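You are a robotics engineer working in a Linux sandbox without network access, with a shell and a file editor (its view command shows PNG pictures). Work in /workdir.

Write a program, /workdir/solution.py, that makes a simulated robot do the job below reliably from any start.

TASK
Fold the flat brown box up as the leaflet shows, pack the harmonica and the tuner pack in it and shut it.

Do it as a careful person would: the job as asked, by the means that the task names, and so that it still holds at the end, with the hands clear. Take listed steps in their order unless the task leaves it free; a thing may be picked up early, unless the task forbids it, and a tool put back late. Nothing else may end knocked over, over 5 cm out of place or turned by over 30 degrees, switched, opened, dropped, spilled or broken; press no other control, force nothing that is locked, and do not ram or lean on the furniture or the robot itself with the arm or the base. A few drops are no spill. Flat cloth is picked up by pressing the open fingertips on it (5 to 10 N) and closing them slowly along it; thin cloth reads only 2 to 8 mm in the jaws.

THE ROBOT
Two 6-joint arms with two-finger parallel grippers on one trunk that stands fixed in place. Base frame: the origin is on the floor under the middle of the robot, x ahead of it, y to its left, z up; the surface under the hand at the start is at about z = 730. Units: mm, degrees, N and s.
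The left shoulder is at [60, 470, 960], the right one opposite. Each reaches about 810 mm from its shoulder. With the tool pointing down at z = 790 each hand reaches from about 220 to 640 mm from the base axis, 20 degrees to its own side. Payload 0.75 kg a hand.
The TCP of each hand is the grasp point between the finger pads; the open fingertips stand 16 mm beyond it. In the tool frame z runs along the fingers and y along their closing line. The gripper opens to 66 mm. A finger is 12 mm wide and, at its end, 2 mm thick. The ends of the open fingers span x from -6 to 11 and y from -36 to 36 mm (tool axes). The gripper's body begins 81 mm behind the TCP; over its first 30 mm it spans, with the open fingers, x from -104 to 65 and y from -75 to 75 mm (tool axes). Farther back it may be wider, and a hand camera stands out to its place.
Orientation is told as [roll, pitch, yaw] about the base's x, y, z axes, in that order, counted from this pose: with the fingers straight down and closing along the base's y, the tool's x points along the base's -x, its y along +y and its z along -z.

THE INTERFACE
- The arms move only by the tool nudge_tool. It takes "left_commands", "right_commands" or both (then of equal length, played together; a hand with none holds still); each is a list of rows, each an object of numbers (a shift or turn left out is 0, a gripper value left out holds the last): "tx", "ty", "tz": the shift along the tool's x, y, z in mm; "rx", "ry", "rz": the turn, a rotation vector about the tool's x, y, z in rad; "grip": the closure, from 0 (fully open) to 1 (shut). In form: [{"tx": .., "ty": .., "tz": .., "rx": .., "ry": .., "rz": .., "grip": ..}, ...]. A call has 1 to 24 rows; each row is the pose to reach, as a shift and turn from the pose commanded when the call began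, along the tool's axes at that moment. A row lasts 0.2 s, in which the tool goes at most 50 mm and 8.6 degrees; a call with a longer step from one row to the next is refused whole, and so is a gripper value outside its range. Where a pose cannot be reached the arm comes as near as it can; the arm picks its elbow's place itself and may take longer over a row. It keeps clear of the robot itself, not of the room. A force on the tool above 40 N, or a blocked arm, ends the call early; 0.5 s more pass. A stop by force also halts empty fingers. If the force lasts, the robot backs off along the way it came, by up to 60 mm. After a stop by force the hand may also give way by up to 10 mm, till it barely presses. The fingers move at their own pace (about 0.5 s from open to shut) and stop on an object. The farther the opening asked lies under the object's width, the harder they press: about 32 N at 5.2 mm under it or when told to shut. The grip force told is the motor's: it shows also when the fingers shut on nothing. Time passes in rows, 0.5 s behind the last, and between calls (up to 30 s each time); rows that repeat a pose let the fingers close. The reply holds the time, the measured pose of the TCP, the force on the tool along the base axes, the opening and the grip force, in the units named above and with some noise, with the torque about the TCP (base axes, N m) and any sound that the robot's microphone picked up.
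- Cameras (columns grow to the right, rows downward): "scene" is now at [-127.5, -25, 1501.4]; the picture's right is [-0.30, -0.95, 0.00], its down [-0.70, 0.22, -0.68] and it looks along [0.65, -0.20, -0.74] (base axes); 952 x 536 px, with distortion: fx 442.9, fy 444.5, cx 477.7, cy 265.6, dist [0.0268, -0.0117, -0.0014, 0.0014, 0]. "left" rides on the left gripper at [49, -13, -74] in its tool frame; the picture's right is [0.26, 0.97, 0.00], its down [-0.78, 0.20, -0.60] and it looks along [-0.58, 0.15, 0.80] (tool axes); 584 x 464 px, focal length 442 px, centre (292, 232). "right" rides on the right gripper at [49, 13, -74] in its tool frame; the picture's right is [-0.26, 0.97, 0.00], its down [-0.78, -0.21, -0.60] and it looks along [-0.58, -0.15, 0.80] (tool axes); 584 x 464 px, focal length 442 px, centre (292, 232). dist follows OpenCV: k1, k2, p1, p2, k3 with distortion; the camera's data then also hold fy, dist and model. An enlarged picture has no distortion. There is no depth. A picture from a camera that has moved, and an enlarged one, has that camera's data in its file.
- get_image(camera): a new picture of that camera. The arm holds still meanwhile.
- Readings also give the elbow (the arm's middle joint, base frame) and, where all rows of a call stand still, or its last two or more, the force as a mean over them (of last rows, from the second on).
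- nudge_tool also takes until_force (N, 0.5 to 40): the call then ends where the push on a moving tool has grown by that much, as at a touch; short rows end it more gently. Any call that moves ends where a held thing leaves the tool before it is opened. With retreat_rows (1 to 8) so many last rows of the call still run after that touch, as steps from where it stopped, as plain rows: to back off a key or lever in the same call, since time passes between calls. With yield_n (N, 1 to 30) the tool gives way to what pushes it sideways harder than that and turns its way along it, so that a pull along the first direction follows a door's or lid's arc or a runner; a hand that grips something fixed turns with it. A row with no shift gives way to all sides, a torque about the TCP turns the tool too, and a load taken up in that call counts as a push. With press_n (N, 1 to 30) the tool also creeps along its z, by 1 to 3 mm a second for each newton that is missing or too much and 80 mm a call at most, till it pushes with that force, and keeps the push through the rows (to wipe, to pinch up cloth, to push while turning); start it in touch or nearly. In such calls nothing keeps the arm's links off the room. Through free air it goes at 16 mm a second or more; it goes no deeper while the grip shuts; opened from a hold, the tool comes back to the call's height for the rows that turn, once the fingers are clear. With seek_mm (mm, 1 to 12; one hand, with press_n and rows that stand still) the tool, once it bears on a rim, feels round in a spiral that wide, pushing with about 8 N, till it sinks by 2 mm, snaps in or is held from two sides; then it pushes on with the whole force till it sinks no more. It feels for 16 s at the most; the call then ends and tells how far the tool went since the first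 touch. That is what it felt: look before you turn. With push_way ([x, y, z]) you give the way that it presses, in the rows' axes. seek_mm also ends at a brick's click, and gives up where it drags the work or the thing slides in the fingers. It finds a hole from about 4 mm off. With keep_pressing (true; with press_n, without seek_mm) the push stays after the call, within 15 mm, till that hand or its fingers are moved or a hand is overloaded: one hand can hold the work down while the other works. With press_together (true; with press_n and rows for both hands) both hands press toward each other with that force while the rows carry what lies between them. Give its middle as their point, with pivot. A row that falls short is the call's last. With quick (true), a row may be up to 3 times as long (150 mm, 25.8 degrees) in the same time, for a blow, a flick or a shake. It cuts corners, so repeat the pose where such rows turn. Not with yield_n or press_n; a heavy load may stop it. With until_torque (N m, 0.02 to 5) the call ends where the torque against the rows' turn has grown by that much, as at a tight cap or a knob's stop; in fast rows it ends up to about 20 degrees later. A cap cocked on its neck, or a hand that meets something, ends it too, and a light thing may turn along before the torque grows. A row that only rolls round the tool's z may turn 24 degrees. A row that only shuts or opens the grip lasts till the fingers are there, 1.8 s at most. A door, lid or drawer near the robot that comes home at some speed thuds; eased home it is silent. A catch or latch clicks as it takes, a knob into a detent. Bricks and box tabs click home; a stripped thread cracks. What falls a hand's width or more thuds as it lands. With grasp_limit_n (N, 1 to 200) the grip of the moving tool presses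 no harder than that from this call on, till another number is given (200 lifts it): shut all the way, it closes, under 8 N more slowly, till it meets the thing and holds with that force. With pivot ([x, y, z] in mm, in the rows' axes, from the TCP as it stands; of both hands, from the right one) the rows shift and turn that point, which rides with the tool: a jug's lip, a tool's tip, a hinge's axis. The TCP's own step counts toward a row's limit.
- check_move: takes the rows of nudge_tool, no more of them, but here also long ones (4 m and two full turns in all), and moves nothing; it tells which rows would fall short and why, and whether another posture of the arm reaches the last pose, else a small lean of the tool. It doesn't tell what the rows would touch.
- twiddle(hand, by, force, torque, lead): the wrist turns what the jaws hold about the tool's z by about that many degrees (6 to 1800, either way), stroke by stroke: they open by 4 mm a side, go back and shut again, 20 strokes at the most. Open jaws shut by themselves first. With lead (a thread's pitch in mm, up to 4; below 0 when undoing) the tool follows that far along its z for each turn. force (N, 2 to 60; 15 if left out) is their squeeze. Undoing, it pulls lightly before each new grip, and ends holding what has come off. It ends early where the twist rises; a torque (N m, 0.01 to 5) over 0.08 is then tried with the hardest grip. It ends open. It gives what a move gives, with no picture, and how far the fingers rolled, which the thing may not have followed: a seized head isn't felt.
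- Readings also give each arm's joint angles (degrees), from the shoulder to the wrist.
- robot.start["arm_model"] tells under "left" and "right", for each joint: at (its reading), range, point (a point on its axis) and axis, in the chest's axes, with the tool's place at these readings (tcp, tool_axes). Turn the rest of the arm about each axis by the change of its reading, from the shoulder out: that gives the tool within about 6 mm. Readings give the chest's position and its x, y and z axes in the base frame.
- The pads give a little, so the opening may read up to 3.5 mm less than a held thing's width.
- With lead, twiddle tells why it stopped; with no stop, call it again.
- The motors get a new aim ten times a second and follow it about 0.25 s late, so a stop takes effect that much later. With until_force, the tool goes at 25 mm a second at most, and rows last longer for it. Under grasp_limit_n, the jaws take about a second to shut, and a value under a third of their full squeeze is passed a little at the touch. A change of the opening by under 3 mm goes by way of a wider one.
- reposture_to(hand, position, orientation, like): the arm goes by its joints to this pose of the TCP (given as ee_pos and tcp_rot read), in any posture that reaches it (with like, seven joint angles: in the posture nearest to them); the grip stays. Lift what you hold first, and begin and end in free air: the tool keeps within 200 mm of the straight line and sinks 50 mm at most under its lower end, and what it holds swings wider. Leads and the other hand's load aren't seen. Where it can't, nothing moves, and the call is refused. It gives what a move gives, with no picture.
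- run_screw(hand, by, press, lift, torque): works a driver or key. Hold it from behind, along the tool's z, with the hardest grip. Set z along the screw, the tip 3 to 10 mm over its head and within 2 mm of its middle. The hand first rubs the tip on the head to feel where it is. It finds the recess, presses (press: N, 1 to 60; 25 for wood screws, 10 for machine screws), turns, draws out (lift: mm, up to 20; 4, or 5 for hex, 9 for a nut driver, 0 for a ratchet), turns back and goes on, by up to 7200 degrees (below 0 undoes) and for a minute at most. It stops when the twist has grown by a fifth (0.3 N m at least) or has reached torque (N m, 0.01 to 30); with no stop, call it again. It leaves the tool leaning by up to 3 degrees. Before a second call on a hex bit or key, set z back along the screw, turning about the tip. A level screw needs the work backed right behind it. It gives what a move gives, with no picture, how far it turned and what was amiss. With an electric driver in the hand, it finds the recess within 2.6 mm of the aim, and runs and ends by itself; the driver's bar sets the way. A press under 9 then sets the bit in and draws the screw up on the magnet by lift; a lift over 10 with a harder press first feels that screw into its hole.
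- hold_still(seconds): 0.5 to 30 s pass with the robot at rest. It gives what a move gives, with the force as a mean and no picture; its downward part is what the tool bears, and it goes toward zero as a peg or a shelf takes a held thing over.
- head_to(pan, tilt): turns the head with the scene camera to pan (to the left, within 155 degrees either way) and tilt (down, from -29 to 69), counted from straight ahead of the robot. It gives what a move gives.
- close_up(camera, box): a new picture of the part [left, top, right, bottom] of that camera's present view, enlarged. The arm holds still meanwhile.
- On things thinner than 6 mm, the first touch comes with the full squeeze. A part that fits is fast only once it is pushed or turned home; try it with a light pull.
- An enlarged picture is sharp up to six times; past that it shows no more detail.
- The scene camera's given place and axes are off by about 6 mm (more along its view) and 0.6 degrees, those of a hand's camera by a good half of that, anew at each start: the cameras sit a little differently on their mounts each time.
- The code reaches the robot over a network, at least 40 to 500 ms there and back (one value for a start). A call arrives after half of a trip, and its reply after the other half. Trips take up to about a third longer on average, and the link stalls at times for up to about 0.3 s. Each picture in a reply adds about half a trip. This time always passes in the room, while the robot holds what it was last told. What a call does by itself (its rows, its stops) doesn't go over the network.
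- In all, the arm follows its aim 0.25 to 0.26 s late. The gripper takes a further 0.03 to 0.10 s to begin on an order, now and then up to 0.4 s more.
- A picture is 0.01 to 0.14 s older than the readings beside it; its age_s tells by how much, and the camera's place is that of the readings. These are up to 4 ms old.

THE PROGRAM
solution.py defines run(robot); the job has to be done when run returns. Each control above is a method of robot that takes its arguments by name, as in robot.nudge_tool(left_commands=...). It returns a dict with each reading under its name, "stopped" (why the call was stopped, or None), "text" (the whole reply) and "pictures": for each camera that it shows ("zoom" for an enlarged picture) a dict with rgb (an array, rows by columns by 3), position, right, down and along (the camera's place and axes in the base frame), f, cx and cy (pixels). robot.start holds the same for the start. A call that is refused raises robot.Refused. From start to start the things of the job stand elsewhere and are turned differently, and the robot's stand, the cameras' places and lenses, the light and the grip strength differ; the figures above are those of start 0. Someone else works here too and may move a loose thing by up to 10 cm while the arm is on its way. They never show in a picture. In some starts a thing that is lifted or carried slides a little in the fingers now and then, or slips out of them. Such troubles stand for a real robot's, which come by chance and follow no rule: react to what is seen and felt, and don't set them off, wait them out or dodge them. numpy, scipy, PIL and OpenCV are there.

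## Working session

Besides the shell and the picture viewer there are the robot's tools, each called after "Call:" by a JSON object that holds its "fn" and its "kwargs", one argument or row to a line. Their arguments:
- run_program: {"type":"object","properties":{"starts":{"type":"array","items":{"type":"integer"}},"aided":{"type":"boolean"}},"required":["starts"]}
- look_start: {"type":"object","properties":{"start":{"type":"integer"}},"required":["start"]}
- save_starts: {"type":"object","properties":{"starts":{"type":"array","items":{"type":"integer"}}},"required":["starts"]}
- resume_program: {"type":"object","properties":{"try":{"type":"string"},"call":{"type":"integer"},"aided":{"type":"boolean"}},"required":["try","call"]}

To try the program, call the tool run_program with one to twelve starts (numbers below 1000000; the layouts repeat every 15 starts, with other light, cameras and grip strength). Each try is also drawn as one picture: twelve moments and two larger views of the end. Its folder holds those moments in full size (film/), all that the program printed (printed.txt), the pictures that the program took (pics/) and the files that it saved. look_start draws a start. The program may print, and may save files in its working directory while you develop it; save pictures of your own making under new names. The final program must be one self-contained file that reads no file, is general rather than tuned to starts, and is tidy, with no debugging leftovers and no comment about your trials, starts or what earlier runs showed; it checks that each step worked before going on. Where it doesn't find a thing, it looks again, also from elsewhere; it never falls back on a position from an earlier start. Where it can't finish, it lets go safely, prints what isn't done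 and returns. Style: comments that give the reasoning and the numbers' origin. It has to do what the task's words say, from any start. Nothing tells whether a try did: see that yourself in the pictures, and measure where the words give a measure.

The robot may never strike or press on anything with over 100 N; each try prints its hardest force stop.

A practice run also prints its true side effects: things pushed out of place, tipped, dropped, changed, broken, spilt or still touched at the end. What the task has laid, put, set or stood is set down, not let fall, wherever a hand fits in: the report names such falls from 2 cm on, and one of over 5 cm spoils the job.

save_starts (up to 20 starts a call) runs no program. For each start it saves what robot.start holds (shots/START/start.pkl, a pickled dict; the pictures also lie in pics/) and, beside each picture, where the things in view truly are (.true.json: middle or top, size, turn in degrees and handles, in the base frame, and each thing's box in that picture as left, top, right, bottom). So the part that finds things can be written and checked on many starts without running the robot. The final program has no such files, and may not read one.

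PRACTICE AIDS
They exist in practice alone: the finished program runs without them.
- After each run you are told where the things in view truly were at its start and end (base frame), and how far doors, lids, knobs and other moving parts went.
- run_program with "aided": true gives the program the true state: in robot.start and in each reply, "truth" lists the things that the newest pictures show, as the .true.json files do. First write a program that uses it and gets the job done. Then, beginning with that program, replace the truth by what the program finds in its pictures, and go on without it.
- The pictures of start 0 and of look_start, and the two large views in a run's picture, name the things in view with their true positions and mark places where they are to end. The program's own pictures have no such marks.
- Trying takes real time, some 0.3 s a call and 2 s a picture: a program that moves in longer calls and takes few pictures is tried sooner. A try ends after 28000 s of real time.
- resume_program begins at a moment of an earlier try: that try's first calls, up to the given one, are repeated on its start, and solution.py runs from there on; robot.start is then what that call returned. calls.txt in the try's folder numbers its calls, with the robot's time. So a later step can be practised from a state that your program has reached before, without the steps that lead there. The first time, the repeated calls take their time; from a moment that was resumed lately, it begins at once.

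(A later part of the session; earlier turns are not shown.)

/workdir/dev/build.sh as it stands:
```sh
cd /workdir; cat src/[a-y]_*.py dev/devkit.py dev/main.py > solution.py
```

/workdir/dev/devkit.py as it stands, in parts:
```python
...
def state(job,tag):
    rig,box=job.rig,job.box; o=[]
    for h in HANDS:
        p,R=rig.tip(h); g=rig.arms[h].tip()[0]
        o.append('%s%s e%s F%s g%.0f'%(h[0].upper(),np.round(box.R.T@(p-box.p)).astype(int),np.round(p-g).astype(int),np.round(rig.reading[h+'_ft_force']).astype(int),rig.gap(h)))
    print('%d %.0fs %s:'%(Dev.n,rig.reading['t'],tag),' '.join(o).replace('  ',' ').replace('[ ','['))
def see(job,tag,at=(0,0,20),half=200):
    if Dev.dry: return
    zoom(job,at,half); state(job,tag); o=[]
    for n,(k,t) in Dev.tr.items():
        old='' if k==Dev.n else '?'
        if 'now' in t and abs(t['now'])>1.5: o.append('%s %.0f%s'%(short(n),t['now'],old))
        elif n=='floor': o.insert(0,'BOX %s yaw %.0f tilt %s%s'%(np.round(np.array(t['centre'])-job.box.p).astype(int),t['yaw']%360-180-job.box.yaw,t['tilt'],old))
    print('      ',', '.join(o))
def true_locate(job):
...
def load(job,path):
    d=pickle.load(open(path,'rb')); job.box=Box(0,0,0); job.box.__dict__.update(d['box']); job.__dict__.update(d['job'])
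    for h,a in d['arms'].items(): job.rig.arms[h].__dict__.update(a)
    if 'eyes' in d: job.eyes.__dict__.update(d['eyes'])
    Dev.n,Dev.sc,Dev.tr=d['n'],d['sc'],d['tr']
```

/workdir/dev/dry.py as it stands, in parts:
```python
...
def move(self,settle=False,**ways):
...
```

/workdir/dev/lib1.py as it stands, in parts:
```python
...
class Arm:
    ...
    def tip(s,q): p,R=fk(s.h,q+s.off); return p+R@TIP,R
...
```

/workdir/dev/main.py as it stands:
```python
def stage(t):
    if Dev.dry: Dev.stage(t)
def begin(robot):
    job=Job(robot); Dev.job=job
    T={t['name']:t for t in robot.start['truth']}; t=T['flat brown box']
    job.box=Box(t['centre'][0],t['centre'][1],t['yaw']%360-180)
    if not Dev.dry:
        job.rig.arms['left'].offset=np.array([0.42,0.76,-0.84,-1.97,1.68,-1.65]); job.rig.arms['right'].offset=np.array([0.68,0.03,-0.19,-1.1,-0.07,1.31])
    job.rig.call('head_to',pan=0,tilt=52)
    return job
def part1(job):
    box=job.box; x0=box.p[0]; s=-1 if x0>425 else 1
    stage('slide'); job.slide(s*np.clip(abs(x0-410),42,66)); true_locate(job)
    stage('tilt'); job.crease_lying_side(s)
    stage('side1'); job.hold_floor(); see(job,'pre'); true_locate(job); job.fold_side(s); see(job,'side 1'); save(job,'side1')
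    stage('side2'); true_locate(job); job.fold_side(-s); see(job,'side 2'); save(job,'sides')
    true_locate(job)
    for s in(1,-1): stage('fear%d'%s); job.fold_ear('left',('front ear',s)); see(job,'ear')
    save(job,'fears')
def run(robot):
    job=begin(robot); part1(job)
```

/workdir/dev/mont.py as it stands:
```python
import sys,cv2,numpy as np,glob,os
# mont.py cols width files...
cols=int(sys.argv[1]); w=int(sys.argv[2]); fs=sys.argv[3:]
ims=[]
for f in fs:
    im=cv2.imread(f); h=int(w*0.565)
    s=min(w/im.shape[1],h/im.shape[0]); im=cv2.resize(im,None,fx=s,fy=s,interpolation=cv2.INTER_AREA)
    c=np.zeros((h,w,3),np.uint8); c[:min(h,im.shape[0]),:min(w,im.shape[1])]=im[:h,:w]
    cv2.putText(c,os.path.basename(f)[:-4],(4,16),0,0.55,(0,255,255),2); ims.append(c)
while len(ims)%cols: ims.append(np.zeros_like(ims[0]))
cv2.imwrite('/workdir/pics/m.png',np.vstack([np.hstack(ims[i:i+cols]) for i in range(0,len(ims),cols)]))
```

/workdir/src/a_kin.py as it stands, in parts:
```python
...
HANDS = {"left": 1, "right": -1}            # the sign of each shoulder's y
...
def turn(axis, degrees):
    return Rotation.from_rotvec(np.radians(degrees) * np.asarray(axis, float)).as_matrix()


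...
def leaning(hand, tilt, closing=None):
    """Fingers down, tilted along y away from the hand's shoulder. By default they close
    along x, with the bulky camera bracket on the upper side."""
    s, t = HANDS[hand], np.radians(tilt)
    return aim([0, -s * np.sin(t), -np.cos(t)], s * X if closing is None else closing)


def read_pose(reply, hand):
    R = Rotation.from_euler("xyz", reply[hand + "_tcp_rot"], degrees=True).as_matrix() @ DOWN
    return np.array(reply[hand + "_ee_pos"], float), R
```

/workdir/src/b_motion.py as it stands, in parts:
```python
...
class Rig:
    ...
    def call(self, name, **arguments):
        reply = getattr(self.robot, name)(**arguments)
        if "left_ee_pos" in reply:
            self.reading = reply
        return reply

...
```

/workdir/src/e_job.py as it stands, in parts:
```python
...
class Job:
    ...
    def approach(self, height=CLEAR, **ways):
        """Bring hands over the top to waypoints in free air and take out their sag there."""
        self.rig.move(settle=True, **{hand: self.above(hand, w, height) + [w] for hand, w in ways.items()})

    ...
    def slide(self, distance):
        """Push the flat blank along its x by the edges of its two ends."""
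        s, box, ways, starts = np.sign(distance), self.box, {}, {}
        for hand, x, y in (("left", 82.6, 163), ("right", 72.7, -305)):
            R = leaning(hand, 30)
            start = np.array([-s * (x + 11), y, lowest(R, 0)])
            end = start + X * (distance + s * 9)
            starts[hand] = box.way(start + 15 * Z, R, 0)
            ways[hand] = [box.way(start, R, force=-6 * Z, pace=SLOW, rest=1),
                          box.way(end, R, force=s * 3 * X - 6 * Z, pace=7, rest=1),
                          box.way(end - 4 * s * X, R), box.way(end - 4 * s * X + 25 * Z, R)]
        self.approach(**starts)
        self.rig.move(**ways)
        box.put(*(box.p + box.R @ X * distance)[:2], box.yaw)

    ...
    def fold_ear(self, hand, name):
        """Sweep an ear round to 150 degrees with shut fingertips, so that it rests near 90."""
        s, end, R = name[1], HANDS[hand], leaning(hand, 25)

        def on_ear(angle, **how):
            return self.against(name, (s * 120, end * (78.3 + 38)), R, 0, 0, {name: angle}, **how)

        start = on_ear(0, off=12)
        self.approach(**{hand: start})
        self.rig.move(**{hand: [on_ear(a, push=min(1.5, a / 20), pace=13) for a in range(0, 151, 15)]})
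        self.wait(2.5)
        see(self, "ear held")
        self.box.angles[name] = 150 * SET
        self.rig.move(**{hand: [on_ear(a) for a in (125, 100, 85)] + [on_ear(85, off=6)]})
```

View /workdir/pics/m.png

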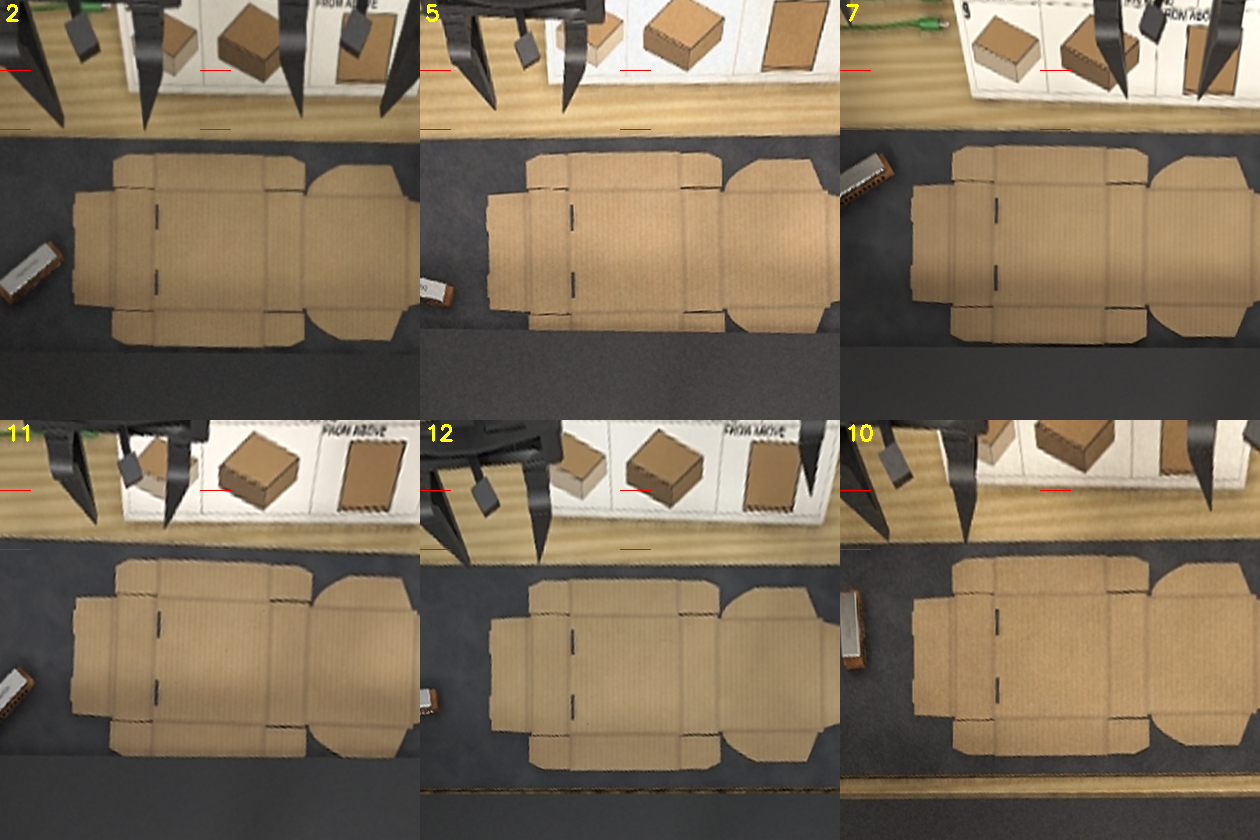

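```bash
cd /workdir; python3 - <<'EOF'
s=open('src/a_kin.py').read()
a=s.index("def spatula"); e=s.index("def read_pose")
s=s[:a]+'''def reaching(hand, x, tilt):
    """As leaning, but pointing outward at the ends of the working range: near the robot that
    keeps the gripper off the arms' mounting plate, far from it it gives reach."""
    k = np.clip((x - 400) / 150, -1, 1)
    return turn(Z, HANDS[hand] * k * 20) @ turn(Y, -k * 10) @ leaning(hand, tilt)


def spatula(hand, tilt, yaw=0.0):
    """Leaning with one finger under the other: the lower one (its tool y has the sign of
    HANDS[hand]) is a ramp that slides under a panel. The camera bracket points away from
    the robot; the other way round the wrist's roll would be at its stop."""
    s, t = HANDS[hand], np.radians(tilt)
    return turn(Z, s * yaw) @ leaning(hand, tilt, np.array([0, np.cos(t), -s * np.sin(t)]))


'''+s[e:]
open('src/a_kin.py','w').write(s)
s=open('src/e_job.py').read()
s=s.replace('''R, low = spatula("left", s, 42, s * 12), -s''','''R, low = spatula("left", 42, np.clip((box.p[0] + s * 124 - 400) / 6, -22, 22)), 1''')
s=s.replace('''R = turn(Z, -s * 15) @ leaning("right", 25)''','''R = reaching("right", self.box.p[0] + s * 120, 25)''')
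s=s.replace('''            R = leaning(hand, 30)
            start''','''            R = reaching(hand, box.p[0] - s * x, 30)
            start''')
s=s.replace("end, R = name[1], HANDS[hand], leaning(hand, 25)","end = name[1], HANDS[hand]\n        R = reaching(hand, self.box.p[0] + s * 100, 25)")
open('src/e_job.py','w').write(s)
EOF
python3 dev/dry.py 0,5,6,7,10,12,13 | sed 's/L.finger.fear. -13, L.root.fear. -13//'; sh dev/build.sh
```

```text
layout 0 time 69
   slide: L/finger/inner -3, R/finger/flap -3
   side1: R/finger/wing- -4, 
   side2: 
layout 5 time 71
   slide: L/finger/inner -3, R/finger/flap -3
   side1: R/finger/wing+ -4, 
   side2: 
layout 6 time 70
   slide: L/finger/inner -3, R/finger/flap -3
   side1: R/finger/wing- -4, 
   side2: 
layout 7 time 71
   slide: L/finger/inner -3, R/finger/flap -3
   side1: R/finger/wing+ -4, 
   side2: 
layout 10 time 70
   slide: L/finger/inner -3, R/finger/flap -3
   side1: R/finger/wing- -4, 
   side2: 
layout 12 time 70
   slide: L/finger/inner -3, R/finger/flap -3
   side1: R/finger/wing+ -4, 
   side2: 
layout 13 time 69
   slide: L/finger/inner -3, R/finger/flap -3
   side1: R/finger/wing- -4, 
   side2: 
```

Call:
{"fn": "run_program", "kwargs": {
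  "starts": [0],
  "aided": true
}}

```text
start 0: the program crashed; ended at 40 s after 25 calls; force stops 1, the hardest at 54 N; side effects: gear box is still touched; box board is still touched; picture: runs/020_start0/film.png
truly, at the start (base frame, mm): flat brown box middle [451.0, -34.0, 739.0], turned -180.0 degrees; harmonica middle [517.0, 221.0, 748.0], turned 159.0 degrees; flat brown box inside top [451.0, -36.0, 741.0], turned -180.0 degrees; tuner pack middle [549.0, -430.0, 749.0], turned 180.0 degrees; flat brown box right lid wing middle [350.0, -249.0, 739.0], turned to 0.0 degrees (shut 90.0, open 0.0); flat brown box right back ear middle [339.0, -142.0, 739.0], turned to 0.0 degrees (shut 90.0, open 0.0); flat brown box lid middle [452.0, -245.0, 739.0], turned to 0.0 degrees (shut 90.0, open 0.0); flat brown box back wall middle [452.0, -142.0, 739.0], turned to -0.0 degrees (shut 90.0, open 0.0); black work board middle [452.0, -112.0, 734.0], turned -90.0 degrees; flat brown box right side middle [338.0, -34.0, 739.0], turned to -0.0 degrees (shut 90.0, open 0.0); flat brown box lid flap middle [453.0, -344.0, 739.0], turned to 0.0 degrees (shut 90.0, open 0.0); flat brown box left lid wing middle [555.0, -248.0, 739.0], turned to 0.0 degrees (shut 90.0, open 0.0); flat brown box left back ear middle [565.0, -141.0, 739.0], turned to 0.0 degrees (shut 90.0, open 0.0); flat brown box right front ear middle [338.0, 73.0, 739.0], turned to -0.0 degrees (shut 90.0, open 0.0); flat brown box left side middle [564.0, -33.0, 739.0], turned to -0.0 degrees (shut 90.0, open 0.0); flat brown box front wall middle [451.0, 74.0, 739.0], turned to -0.0 degrees (shut 90.0, open 0.0)
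truly, at the end (base frame, mm): flat brown box middle [393.0, -34.0, 739.0], turned -180.0 degrees; harmonica middle [517.0, 221.0, 748.0], turned 159.0 degrees; flat brown box inside top [393.0, -35.0, 741.0], turned -180.0 degrees; tuner pack middle [549.0, -430.0, 749.0], turned 180.0 degrees; flat brown box right front ear middle [279.0, 74.0, 740.0], turned to 1.2 degrees (shut 90.0, open 0.0); black work board middle [452.0, -112.0, 734.0], turned -90.0 degrees; flat brown box back wall middle [393.0, -142.0, 740.0], turned to 0.1 degrees (shut 90.0, open 0.0); flat brown box left side middle [506.0, -33.0, 740.0], turned to 1.1 degrees (shut 90.0, open 0.0); flat brown box right side middle [279.0, -34.0, 740.0], turned to 0.1 degrees (shut 90.0, open 0.0); flat brown box wall top middle [392.0, 105.0, 740.0], turned to 0.0 degrees (shut 90.0, open 0.0); flat brown box front wall middle [393.0, 75.0, 740.0], turned to 0.1 degrees (shut 90.0, open 0.0); flat brown box inner wall middle [392.0, 134.0, 740.0], turned to 0.1 degrees (shut 90.0, open 0.0); flat brown box left back ear middle [506.0, -141.0, 741.0], turned to 1.1 degrees (shut 90.0, open 0.0); flat brown box right back ear middle [280.0, -141.0, 740.0], turned to 1.2 degrees (shut 90.0, open 0.0); flat brown box left front ear middle [505.0, 64.0, 762.0], turned to 49.5 degrees (shut 90.0, open 0.0); flat brown box lid middle [393.0, -245.0, 740.0], turned to -0.1 degrees (shut 90.0, open 0.0)
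truly, parts that move: flat brown box right lid wing turns from 90 (shut) to 0 (open) degrees: 0 at the start, -12 to 0 on the way, -0.5 at the end; flat brown box right back ear turns from 90 (shut) to 0 (open) degrees: 0 at the start, 0 to 1.3 on the way, 1.2 at the end; flat brown box lid turns from 90 (shut) to 0 (open) degrees: 0 at the start, -1.3 to 0.8 on the way, -0.1 at the end; flat brown box back wall turns from 90 (shut) to 0 (open) degrees: -0 at the start, -0.2 to 1.1 on the way, 0.1 at the end; flat brown box right side turns from 90 (shut) to 0 (open) degrees: -0 at the start, -0 to 0.1 on the way, 0.1 at the end; flat brown box lid flap turns from 90 (shut) to 0 (open) degrees: 0 at the start, 0 to 0 on the way, 0 at the end; flat brown box left lid wing turns from 90 (shut) to 0 (open) degrees: 0 at the start, 0 to 0.1 on the way, 0.1 at the end; flat brown box left back ear turns from 90 (shut) to 0 (open) degrees: 0 at the start, 0 to 1.2 on the way, 1.1 at the end
== saved slid call 5 t 8.5
8 13s levered: L[84 161 28] e[-4 -1 0] F[4 -2 -2] g0 R[-122 -226  -1] e[-1 1 -2] F[-1 -2 14] g0
       BOX [-3  0 22] yaw 0 tilt 10, wing- -12
11 19s in: L[133 98 24] e[1 -1 -1] F[-4 2 2] g66 R[-122 -226  -1] e[-2 1 -2] F[-3 0 14] g0
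       BOX [-6  0 35] yaw 0 tilt 17, wing- -6, front -2
15 25s held: L[134 98 24] e[1 -1 -2] F[-3 2 1] g66 R[0 -26  5] e[0 -1 -1] F[-1 -1 18] g0
       BOX [-2  0  1] yaw 0 tilt 0, fear+ 20
17 27s deep: L[135 59 21] e[2 4 -4] F[-7 8 3] g66 R[0 -27  5] e[0 -2 -1] F[-1 -2 18] g0
       BOX [-1 -1  1] yaw 0 tilt 0, fear+ 49
20 34s side held: L[61 48 47] e[-15 -6 -9] F[3 -2 -2] g66 R[0 -26  5] e[0 -1 -1] F[1 0 18] g0
       BOX [-1 -1  1] yaw 0 tilt 0, fear+ 52
22 35s side 1: L[121 54 54] e[0 1 -1] F[-5 3 2] g66 R[0 -26  5] e[0 -1 -1] F[0 0 18] g0
       BOX [-1 -1  1] yaw 0 tilt 0, fear+ 50
== saved side1 call 22 t 35.2
STOP 25 stopped in row 7 (left hand): the force on the tool passed its limit at 54 N (the readings are from after the stop); the commanded pose is now the measured one
Traceback (most recent call last):
  File "solution.py", line 529, in run
    job=begin(robot); part1(job)
                      ~~~~~^^^^^
  File "solution.py", line 524, in part1
    stage('side2'); true_locate(job); job.fold_side(s,False); see(job,'side 2'); save(job,'sides')
                                      ~~~~~~~~~~~~~^^^^^^^^^
  File "solution.py", line 422, in fold_side
    self.rig.move(left=[level(150, z, pace=SLOW, rest=1), level(122, z, pace=SLOW)])
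    ~~~~~~~~~~~~~^^^^^^^^^^^^^^^^^^^^^^^^^^^^^^^^^^^^^^^^^^^^^^^^^^^^^^^^^^^^^^^^^^^
  File "solution.py", line 208, in move
    self.send(rows[first:first + 24])
    ~~~~~~~~~^^^^^^^^^^^^^^^^^^^^^^^^
  File "solution.py", line 227, in send
    raise Trouble(reply["stopped"])
<run_path>.Trouble: stopped in row 7 (left hand): the force on the tool passed its limit at 54 N (the readings are from after the stop); the commanded pose is now the measured one
```

```bash
cd /workdir; P=runs/020_start0; python3 dev/mont.py 3 560 $(ls $P/pics/*zoom.png | sed -n '2p;3p;4p;5p;6p;7p'); ls $P/film
```

```text
00_0s.png
01_8s.png
02_8s.png
03_9s.png
04_17s.png
05_17s.png
06_23s.png
07_23s.png
08_30s.png
09_35s.png
10_35s.png
11_40s.png
```

View /workdir/pics/m.png

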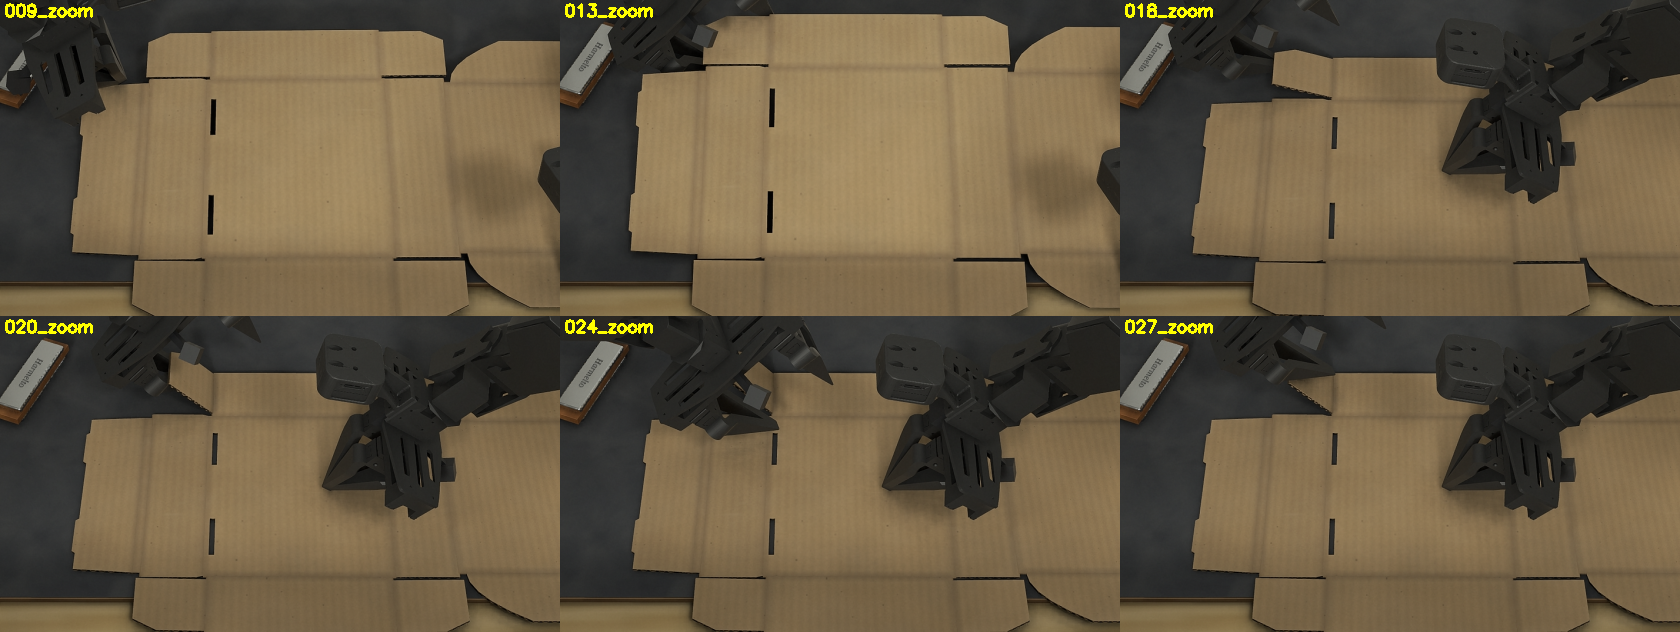

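```bash
cd /workdir; python3 - <<'EOF'
import cv2
im=cv2.imread('runs/020_start0/film.png'); print(im.shape)
a=cv2.imread('runs/020_start0/film/11_40s.png'); print(a.shape)
cv2.imwrite('pics/m.png',cv2.hconcat([cv2.resize(a[120:380,280:560],(600,557),interpolation=cv2.INTER_CUBIC),cv2.resize(im[600:,700:1220],(724,557))]))
EOF
```

```text
(1000, 1280, 3)
(400, 640, 3)
```

View /workdir/pics/m.png

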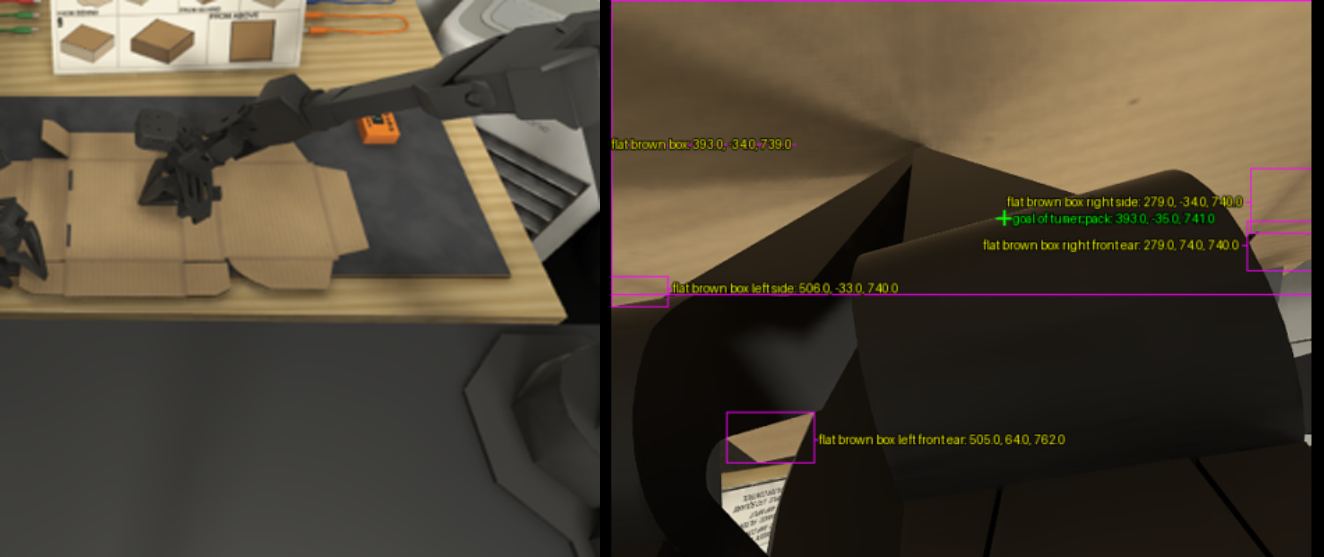

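```bash
cd /workdir; cp dev/main.py dev/main_keep.py; cat >> dev/main.py <<'EOF'
def run(robot):
    job=Job(robot); load(job,'/workdir/runs/020_start0/state_side1.pkl'); box=job.box; s=-1
    true_locate(job)
    for yaw in (-22,0):
        R=spatula('left',42,yaw)
        def level(y,z,**how): return box.way(np.array([s*124,y,z])-R@(Y*OPEN/2),R,OPEN,**how)
        job.approach(left=level(150,24)); state(job,'hover')
        for y,z in ((150,8),(150,2),(150,-1),(150,-4.5),(143,-4.5),(136,-4.5),(128,-4.5)):
            try: job.rig.move(left=[level(y,z,pace=5)])
            except Trouble: break
            p,Rm=job.rig.tip('left'); print(y,z,box.R.T@(p+Rm@Y*33-box.p),end=' '); state(job,'')
            if np.linalg.norm(job.rig.reading['left_ft_force'])>22: break
        see(job,'end',(-124,138,0),70); job.rig.call('get_image',camera='left')
        job.rig.move(left=[level(150,0,pace=5),level(150,24)])
EOF
sh dev/build.sh
```

```text
(no output)
```

Call:
{"fn": "resume_program", "kwargs": {
  "try": "020_start0",
  "call": 22,
  "aided": true
}}

```text
start 0: the program ran to its end; ended at 56 s after 22 calls; force stops 0; side effects: gear box is still touched; picture: runs/021_start0/film.png
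truly, at the start (base frame, mm): flat brown box middle [451.0, -34.0, 739.0], turned -180.0 degrees; harmonica middle [517.0, 221.0, 748.0], turned 159.0 degrees; flat brown box inside top [451.0, -36.0, 741.0], turned -180.0 degrees; tuner pack middle [549.0, -430.0, 749.0], turned 180.0 degrees; flat brown box right lid wing middle [350.0, -249.0, 739.0], turned to 0.0 degrees (shut 90.0, open 0.0); flat brown box right back ear middle [339.0, -142.0, 739.0], turned to 0.0 degrees (shut 90.0, open 0.0); flat brown box lid middle [452.0, -245.0, 739.0], turned to 0.0 degrees (shut 90.0, open 0.0); flat brown box back wall middle [452.0, -142.0, 739.0], turned to -0.0 degrees (shut 90.0, open 0.0); black work board middle [452.0, -112.0, 734.0], turned -90.0 degrees; flat brown box right side middle [338.0, -34.0, 739.0], turned to -0.0 degrees (shut 90.0, open 0.0); flat brown box lid flap middle [453.0, -344.0, 739.0], turned to 0.0 degrees (shut 90.0, open 0.0); flat brown box left lid wing middle [555.0, -248.0, 739.0], turned to 0.0 degrees (shut 90.0, open 0.0); flat brown box left back ear middle [565.0, -141.0, 739.0], turned to 0.0 degrees (shut 90.0, open 0.0); flat brown box right front ear middle [338.0, 73.0, 739.0], turned to -0.0 degrees (shut 90.0, open 0.0); flat brown box left side middle [564.0, -33.0, 739.0], turned to -0.0 degrees (shut 90.0, open 0.0); flat brown box front wall middle [451.0, 74.0, 739.0], turned to -0.0 degrees (shut 90.0, open 0.0)
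truly, at the end (base frame, mm): flat brown box middle [393.0, -33.0, 739.0], turned -180.0 degrees; harmonica middle [517.0, 221.0, 748.0], turned 159.0 degrees; flat brown box inside top [393.0, -35.0, 741.0], turned -180.0 degrees; tuner pack middle [549.0, -430.0, 749.0], turned 180.0 degrees; flat brown box right front ear middle [280.0, 74.0, 740.0], turned to 1.3 degrees (shut 90.0, open 0.0); black work board middle [452.0, -112.0, 734.0], turned -90.0 degrees; flat brown box back wall middle [393.0, -142.0, 740.0], turned to 0.1 degrees (shut 90.0, open 0.0); flat brown box left side middle [506.0, -33.0, 740.0], turned to 1.1 degrees (shut 90.0, open 0.0); flat brown box right side middle [279.0, -34.0, 740.0], turned to 0.1 degrees (shut 90.0, open 0.0); flat brown box wall top middle [392.0, 105.0, 740.0], turned to 0.0 degrees (shut 90.0, open 0.0); flat brown box front wall middle [393.0, 75.0, 740.0], turned to 0.0 degrees (shut 90.0, open 0.0); flat brown box inner wall middle [392.0, 134.0, 740.0], turned to 0.1 degrees (shut 90.0, open 0.0); flat brown box right back ear middle [280.0, -141.0, 740.0], turned to 1.2 degrees (shut 90.0, open 0.0); flat brown box left front ear middle [505.0, 64.0, 762.0], turned to 49.5 degrees (shut 90.0, open 0.0); flat brown box lid middle [393.0, -245.0, 740.0], turned to -0.1 degrees (shut 90.0, open 0.0); flat brown box left lid wing middle [495.0, -248.0, 740.0], turned to 0.1 degrees (shut 90.0, open 0.0)
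truly, parts that move: flat brown box right lid wing turns from 90 (shut) to 0 (open) degrees: 0 at the start, -12 to 0 on the way, -0.5 at the end; flat brown box right back ear turns from 90 (shut) to 0 (open) degrees: 0 at the start, 0 to 1.3 on the way, 1.2 at the end; flat brown box lid turns from 90 (shut) to 0 (open) degrees: 0 at the start, -1.3 to 0.8 on the way, -0.1 at the end; flat brown box back wall turns from 90 (shut) to 0 (open) degrees: -0 at the start, -0.2 to 1.1 on the way, 0.1 at the end; flat brown box right side turns from 90 (shut) to 0 (open) degrees: -0 at the start, -0 to 0.1 on the way, 0.1 at the end; flat brown box lid flap turns from 90 (shut) to 0 (open) degrees: 0 at the start, 0 to 0 on the way, 0 at the end; flat brown box left lid wing turns from 90 (shut) to 0 (open) degrees: 0 at the start, 0 to 0.1 on the way, 0.1 at the end; flat brown box left back ear turns from 90 (shut) to 0 (open) degrees: 0 at the start, 0 to 1.2 on the way, 1.1 at the end
24 38s hover: L[-130 126  49] e[3 -1 3] F[0 1 1] g66 R[1 -26  5] e[0 -2 -1] F[0 -1 20] g0
150 8 [-123.3  150.6    6.2] 25 40s : L[-132 128  28] e[1 0 -2] F[-1 1 2] g66 R[1 -26  5] e[0 -2 -1] F[0 -1 18] g0
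150 2 [-123.4  149.8    0.9] 26 40s : L[-133 127  23] e[1 0 -1] F[-1 1 3] g66 R[1 -26  5] e[0 -2 -1] F[0 0 17] g0
150 -1 [-124.1  150.2   -3.3] 27 41s : L[-133 127  19] e[0 0 -2] F[-1 2 2] g66 R[1 -25  5] e[0 -1 -1] F[1 0 17] g0
150 -4.5 [-124.7  150.5   -6.1] 28 42s : L[-134 128  16] e[-1 1 -2] F[-1 1 2] g66 R[1 -25  5] e[0 -1 -1] F[0 -2 18] g0
143 -4.5 [-124.2  149.5   -6.7] 29 43s : L[-132 126  15] e[1 6 -2] F[-6 12 11] g66 R[1 -26  5] e[0 -2 -1] F[1 0 16] g0
136 -4.5 [-123.9  149.1   -6.7] 30 44s : L[-131 125  15] e[2 12 -2] F[-12 22 22] g66 R[2 -26  5] e[1 -2 -1] F[0 1 16] g0
31 44s end: L[-131 125  15] e[2 12 -2] F[-12 22 22] g66 R[2 -26  5] e[1 -2 -1] F[0 1 16] g0
       BOX [0 0 1] yaw -0 tilt 0, fear+ 50
34 47s hover: L[-125 127  46] e[-1 1 0] F[1 0 1] g66 R[1 -25  5] e[0 -1 -1] F[-1 -1 18] g0
150 8 [-125.5  149.9    6.5] 35 49s : L[-125 125  28] e[-1 0 -2] F[-1 2 2] g66 R[1 -25  5] e[0 -1 -1] F[0 -2 18] g0
150 2 [-125.6  150.     1.1] 36 50s : L[-125 125  23] e[-1 0 -1] F[-2 2 3] g66 R[1 -25  5] e[0 -1 -1] F[-1 -1 19] g0
150 -1 [-125.7  150.1   -2.7] 37 50s : L[-125 125  19] e[-1 0 -2] F[-2 2 2] g66 R[1 -25  5] e[0 -1 -1] F[0 -1 18] g0
150 -4.5 [-125.   149.5   -6.7] 38 51s : L[-125 125  15] e[-1 -1 -2] F[0 1 2] g66 R[1 -25  5] e[0 -1 -1] F[0 -1 18] g0
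143 -4.5 [-124.6  143.    -6.9] 39 52s : L[-124 118  15] e[0 0 -3] F[-2 2 2] g66 R[1 -25  5] e[0 -1 -1] F[0 -1 17] g0
136 -4.5 [-123.   137.5   -7.1] 40 53s : L[-123 113  15] e[1 1 -3] F[-1 3 2] g66 R[1 -25  5] e[0 -1 -1] F[-1 -1 18] g0
128 -4.5 [-120.5  132.9   -7.4] 41 54s : L[-120 108  14] e[4 5 -3] F[-3 8 7] g66 R[1 -25  5] e[0 -1 -1] F[1 -1 17] g0
42 54s end: L[-120 108  14] e[4 5 -3] F[-3 8 7] g66 R[1 -25  5] e[0 -1 -1] F[1 -1 17] g0
       BOX [0 1 1] yaw -0 tilt 0, fear+ 50
```

```bash
cd /workdir && ls -la . src dev && wc -l src/*.py dev/*.py && ls runs | tail -20
```

```text
.:
total 60
drwxr-xr-x  8 agent agent  4096 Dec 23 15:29 .
drwxr-xr-x 22 root  root   4096 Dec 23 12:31 ..
drwxr-xr-x  2 agent agent  4096 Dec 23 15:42 dev
drwxr-xr-x  2 agent agent  4096 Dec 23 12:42 pics
drwxr-xr-x 23 agent agent  4096 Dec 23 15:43 runs
drwxr-xr-x 17 agent agent  4096 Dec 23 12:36 shots
-rw-r--r--  1 agent agent 26202 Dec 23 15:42 solution.py
drwxr-xr-x  2 agent agent  4096 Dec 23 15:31 src
drwxr-xr-x  3 agent agent  4096 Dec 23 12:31 start0

dev:
total 92
drwxr-xr-x 2 agent agent 4096 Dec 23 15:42 .
drwxr-xr-x 8 agent agent 4096 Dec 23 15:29 ..
-rw-r--r-- 1 agent agent   72 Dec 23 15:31 build.sh
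-rw-r--r-- 1 agent agent 3708 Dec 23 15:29 devkit.py
-rw-r--r-- 1 agent agent 6625 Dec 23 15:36 dry.py
-rw-r--r-- 1 agent agent  928 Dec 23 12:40 e1.py
-rw-r--r-- 1 agent agent 1280 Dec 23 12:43 e2.py
-rw-r--r-- 1 agent agent 1655 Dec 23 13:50 e3.py
-rw-r--r-- 1 agent agent 2459 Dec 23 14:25 e4.py
-rw-r--r-- 1 agent agent 1038 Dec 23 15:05 e5.py
-rw-r--r-- 1 agent agent  740 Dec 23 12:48 fitcal.py
-rw-r--r-- 1 agent agent 2407 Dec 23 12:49 fitmodel.py
-rw-r--r-- 1 agent agent 1340 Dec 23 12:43 kin.py
-rw-r--r-- 1 agent agent 3022 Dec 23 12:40 lib0.py
-rw-r--r-- 1 agent agent 5527 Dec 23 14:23 lib1.py
-rw-r--r-- 1 agent agent 1809 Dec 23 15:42 main.py
-rw-r--r-- 1 agent agent  972 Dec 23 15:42 main_keep.py
-rw-r--r-- 1 agent agent  617 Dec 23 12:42 mont.py
-rw-r--r-- 1 agent agent  213 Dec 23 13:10 setup0.py
-rw-r--r-- 1 agent agent  817 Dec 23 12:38 u.py
-rw-r--r-- 1 agent agent 3905 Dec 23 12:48 vis.py

src:
total 40
drwxr-xr-x 2 agent agent 4096 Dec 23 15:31 .
drwxr-xr-x 8 agent agent 4096 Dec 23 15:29 ..
-rw-r--r-- 1 agent agent 4323 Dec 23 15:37 a_kin.py
-rw-r--r-- 1 agent agent 5936 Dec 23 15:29 b_motion.py
-rw-r--r-- 1 agent agent 4575 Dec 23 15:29 c_box.py
-rw-r--r-- 1 agent agent 5851 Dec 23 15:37 e_job.py
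  104 src/a_kin.py
  124 src/b_motion.py
   99 src/c_box.py
  124 src/e_job.py
   58 dev/devkit.py
  120 dev/dry.py
   21 dev/e1.py
   24 dev/e2.py
   30 dev/e3.py
   45 dev/e4.py
   19 dev/e5.py
   14 dev/fitcal.py
   46 dev/fitmodel.py
   22 dev/kin.py
   57 dev/lib0.py
   94 dev/lib1.py
   34 dev/main.py
   20 dev/main_keep.py
   11 dev/mont.py
    4 dev/setup0.py
   18 dev/u.py
   62 dev/vis.py
 1150 total
003_start0
004_start0
004_start4
005_start0
006_start0
007_start0
008_start0
009_start0
010_start0
011_start0
012_start0
013_start0
014_start0
015_start0
016_start0
017_start0
018_start0
019_start0
020_start0
021_start0
```

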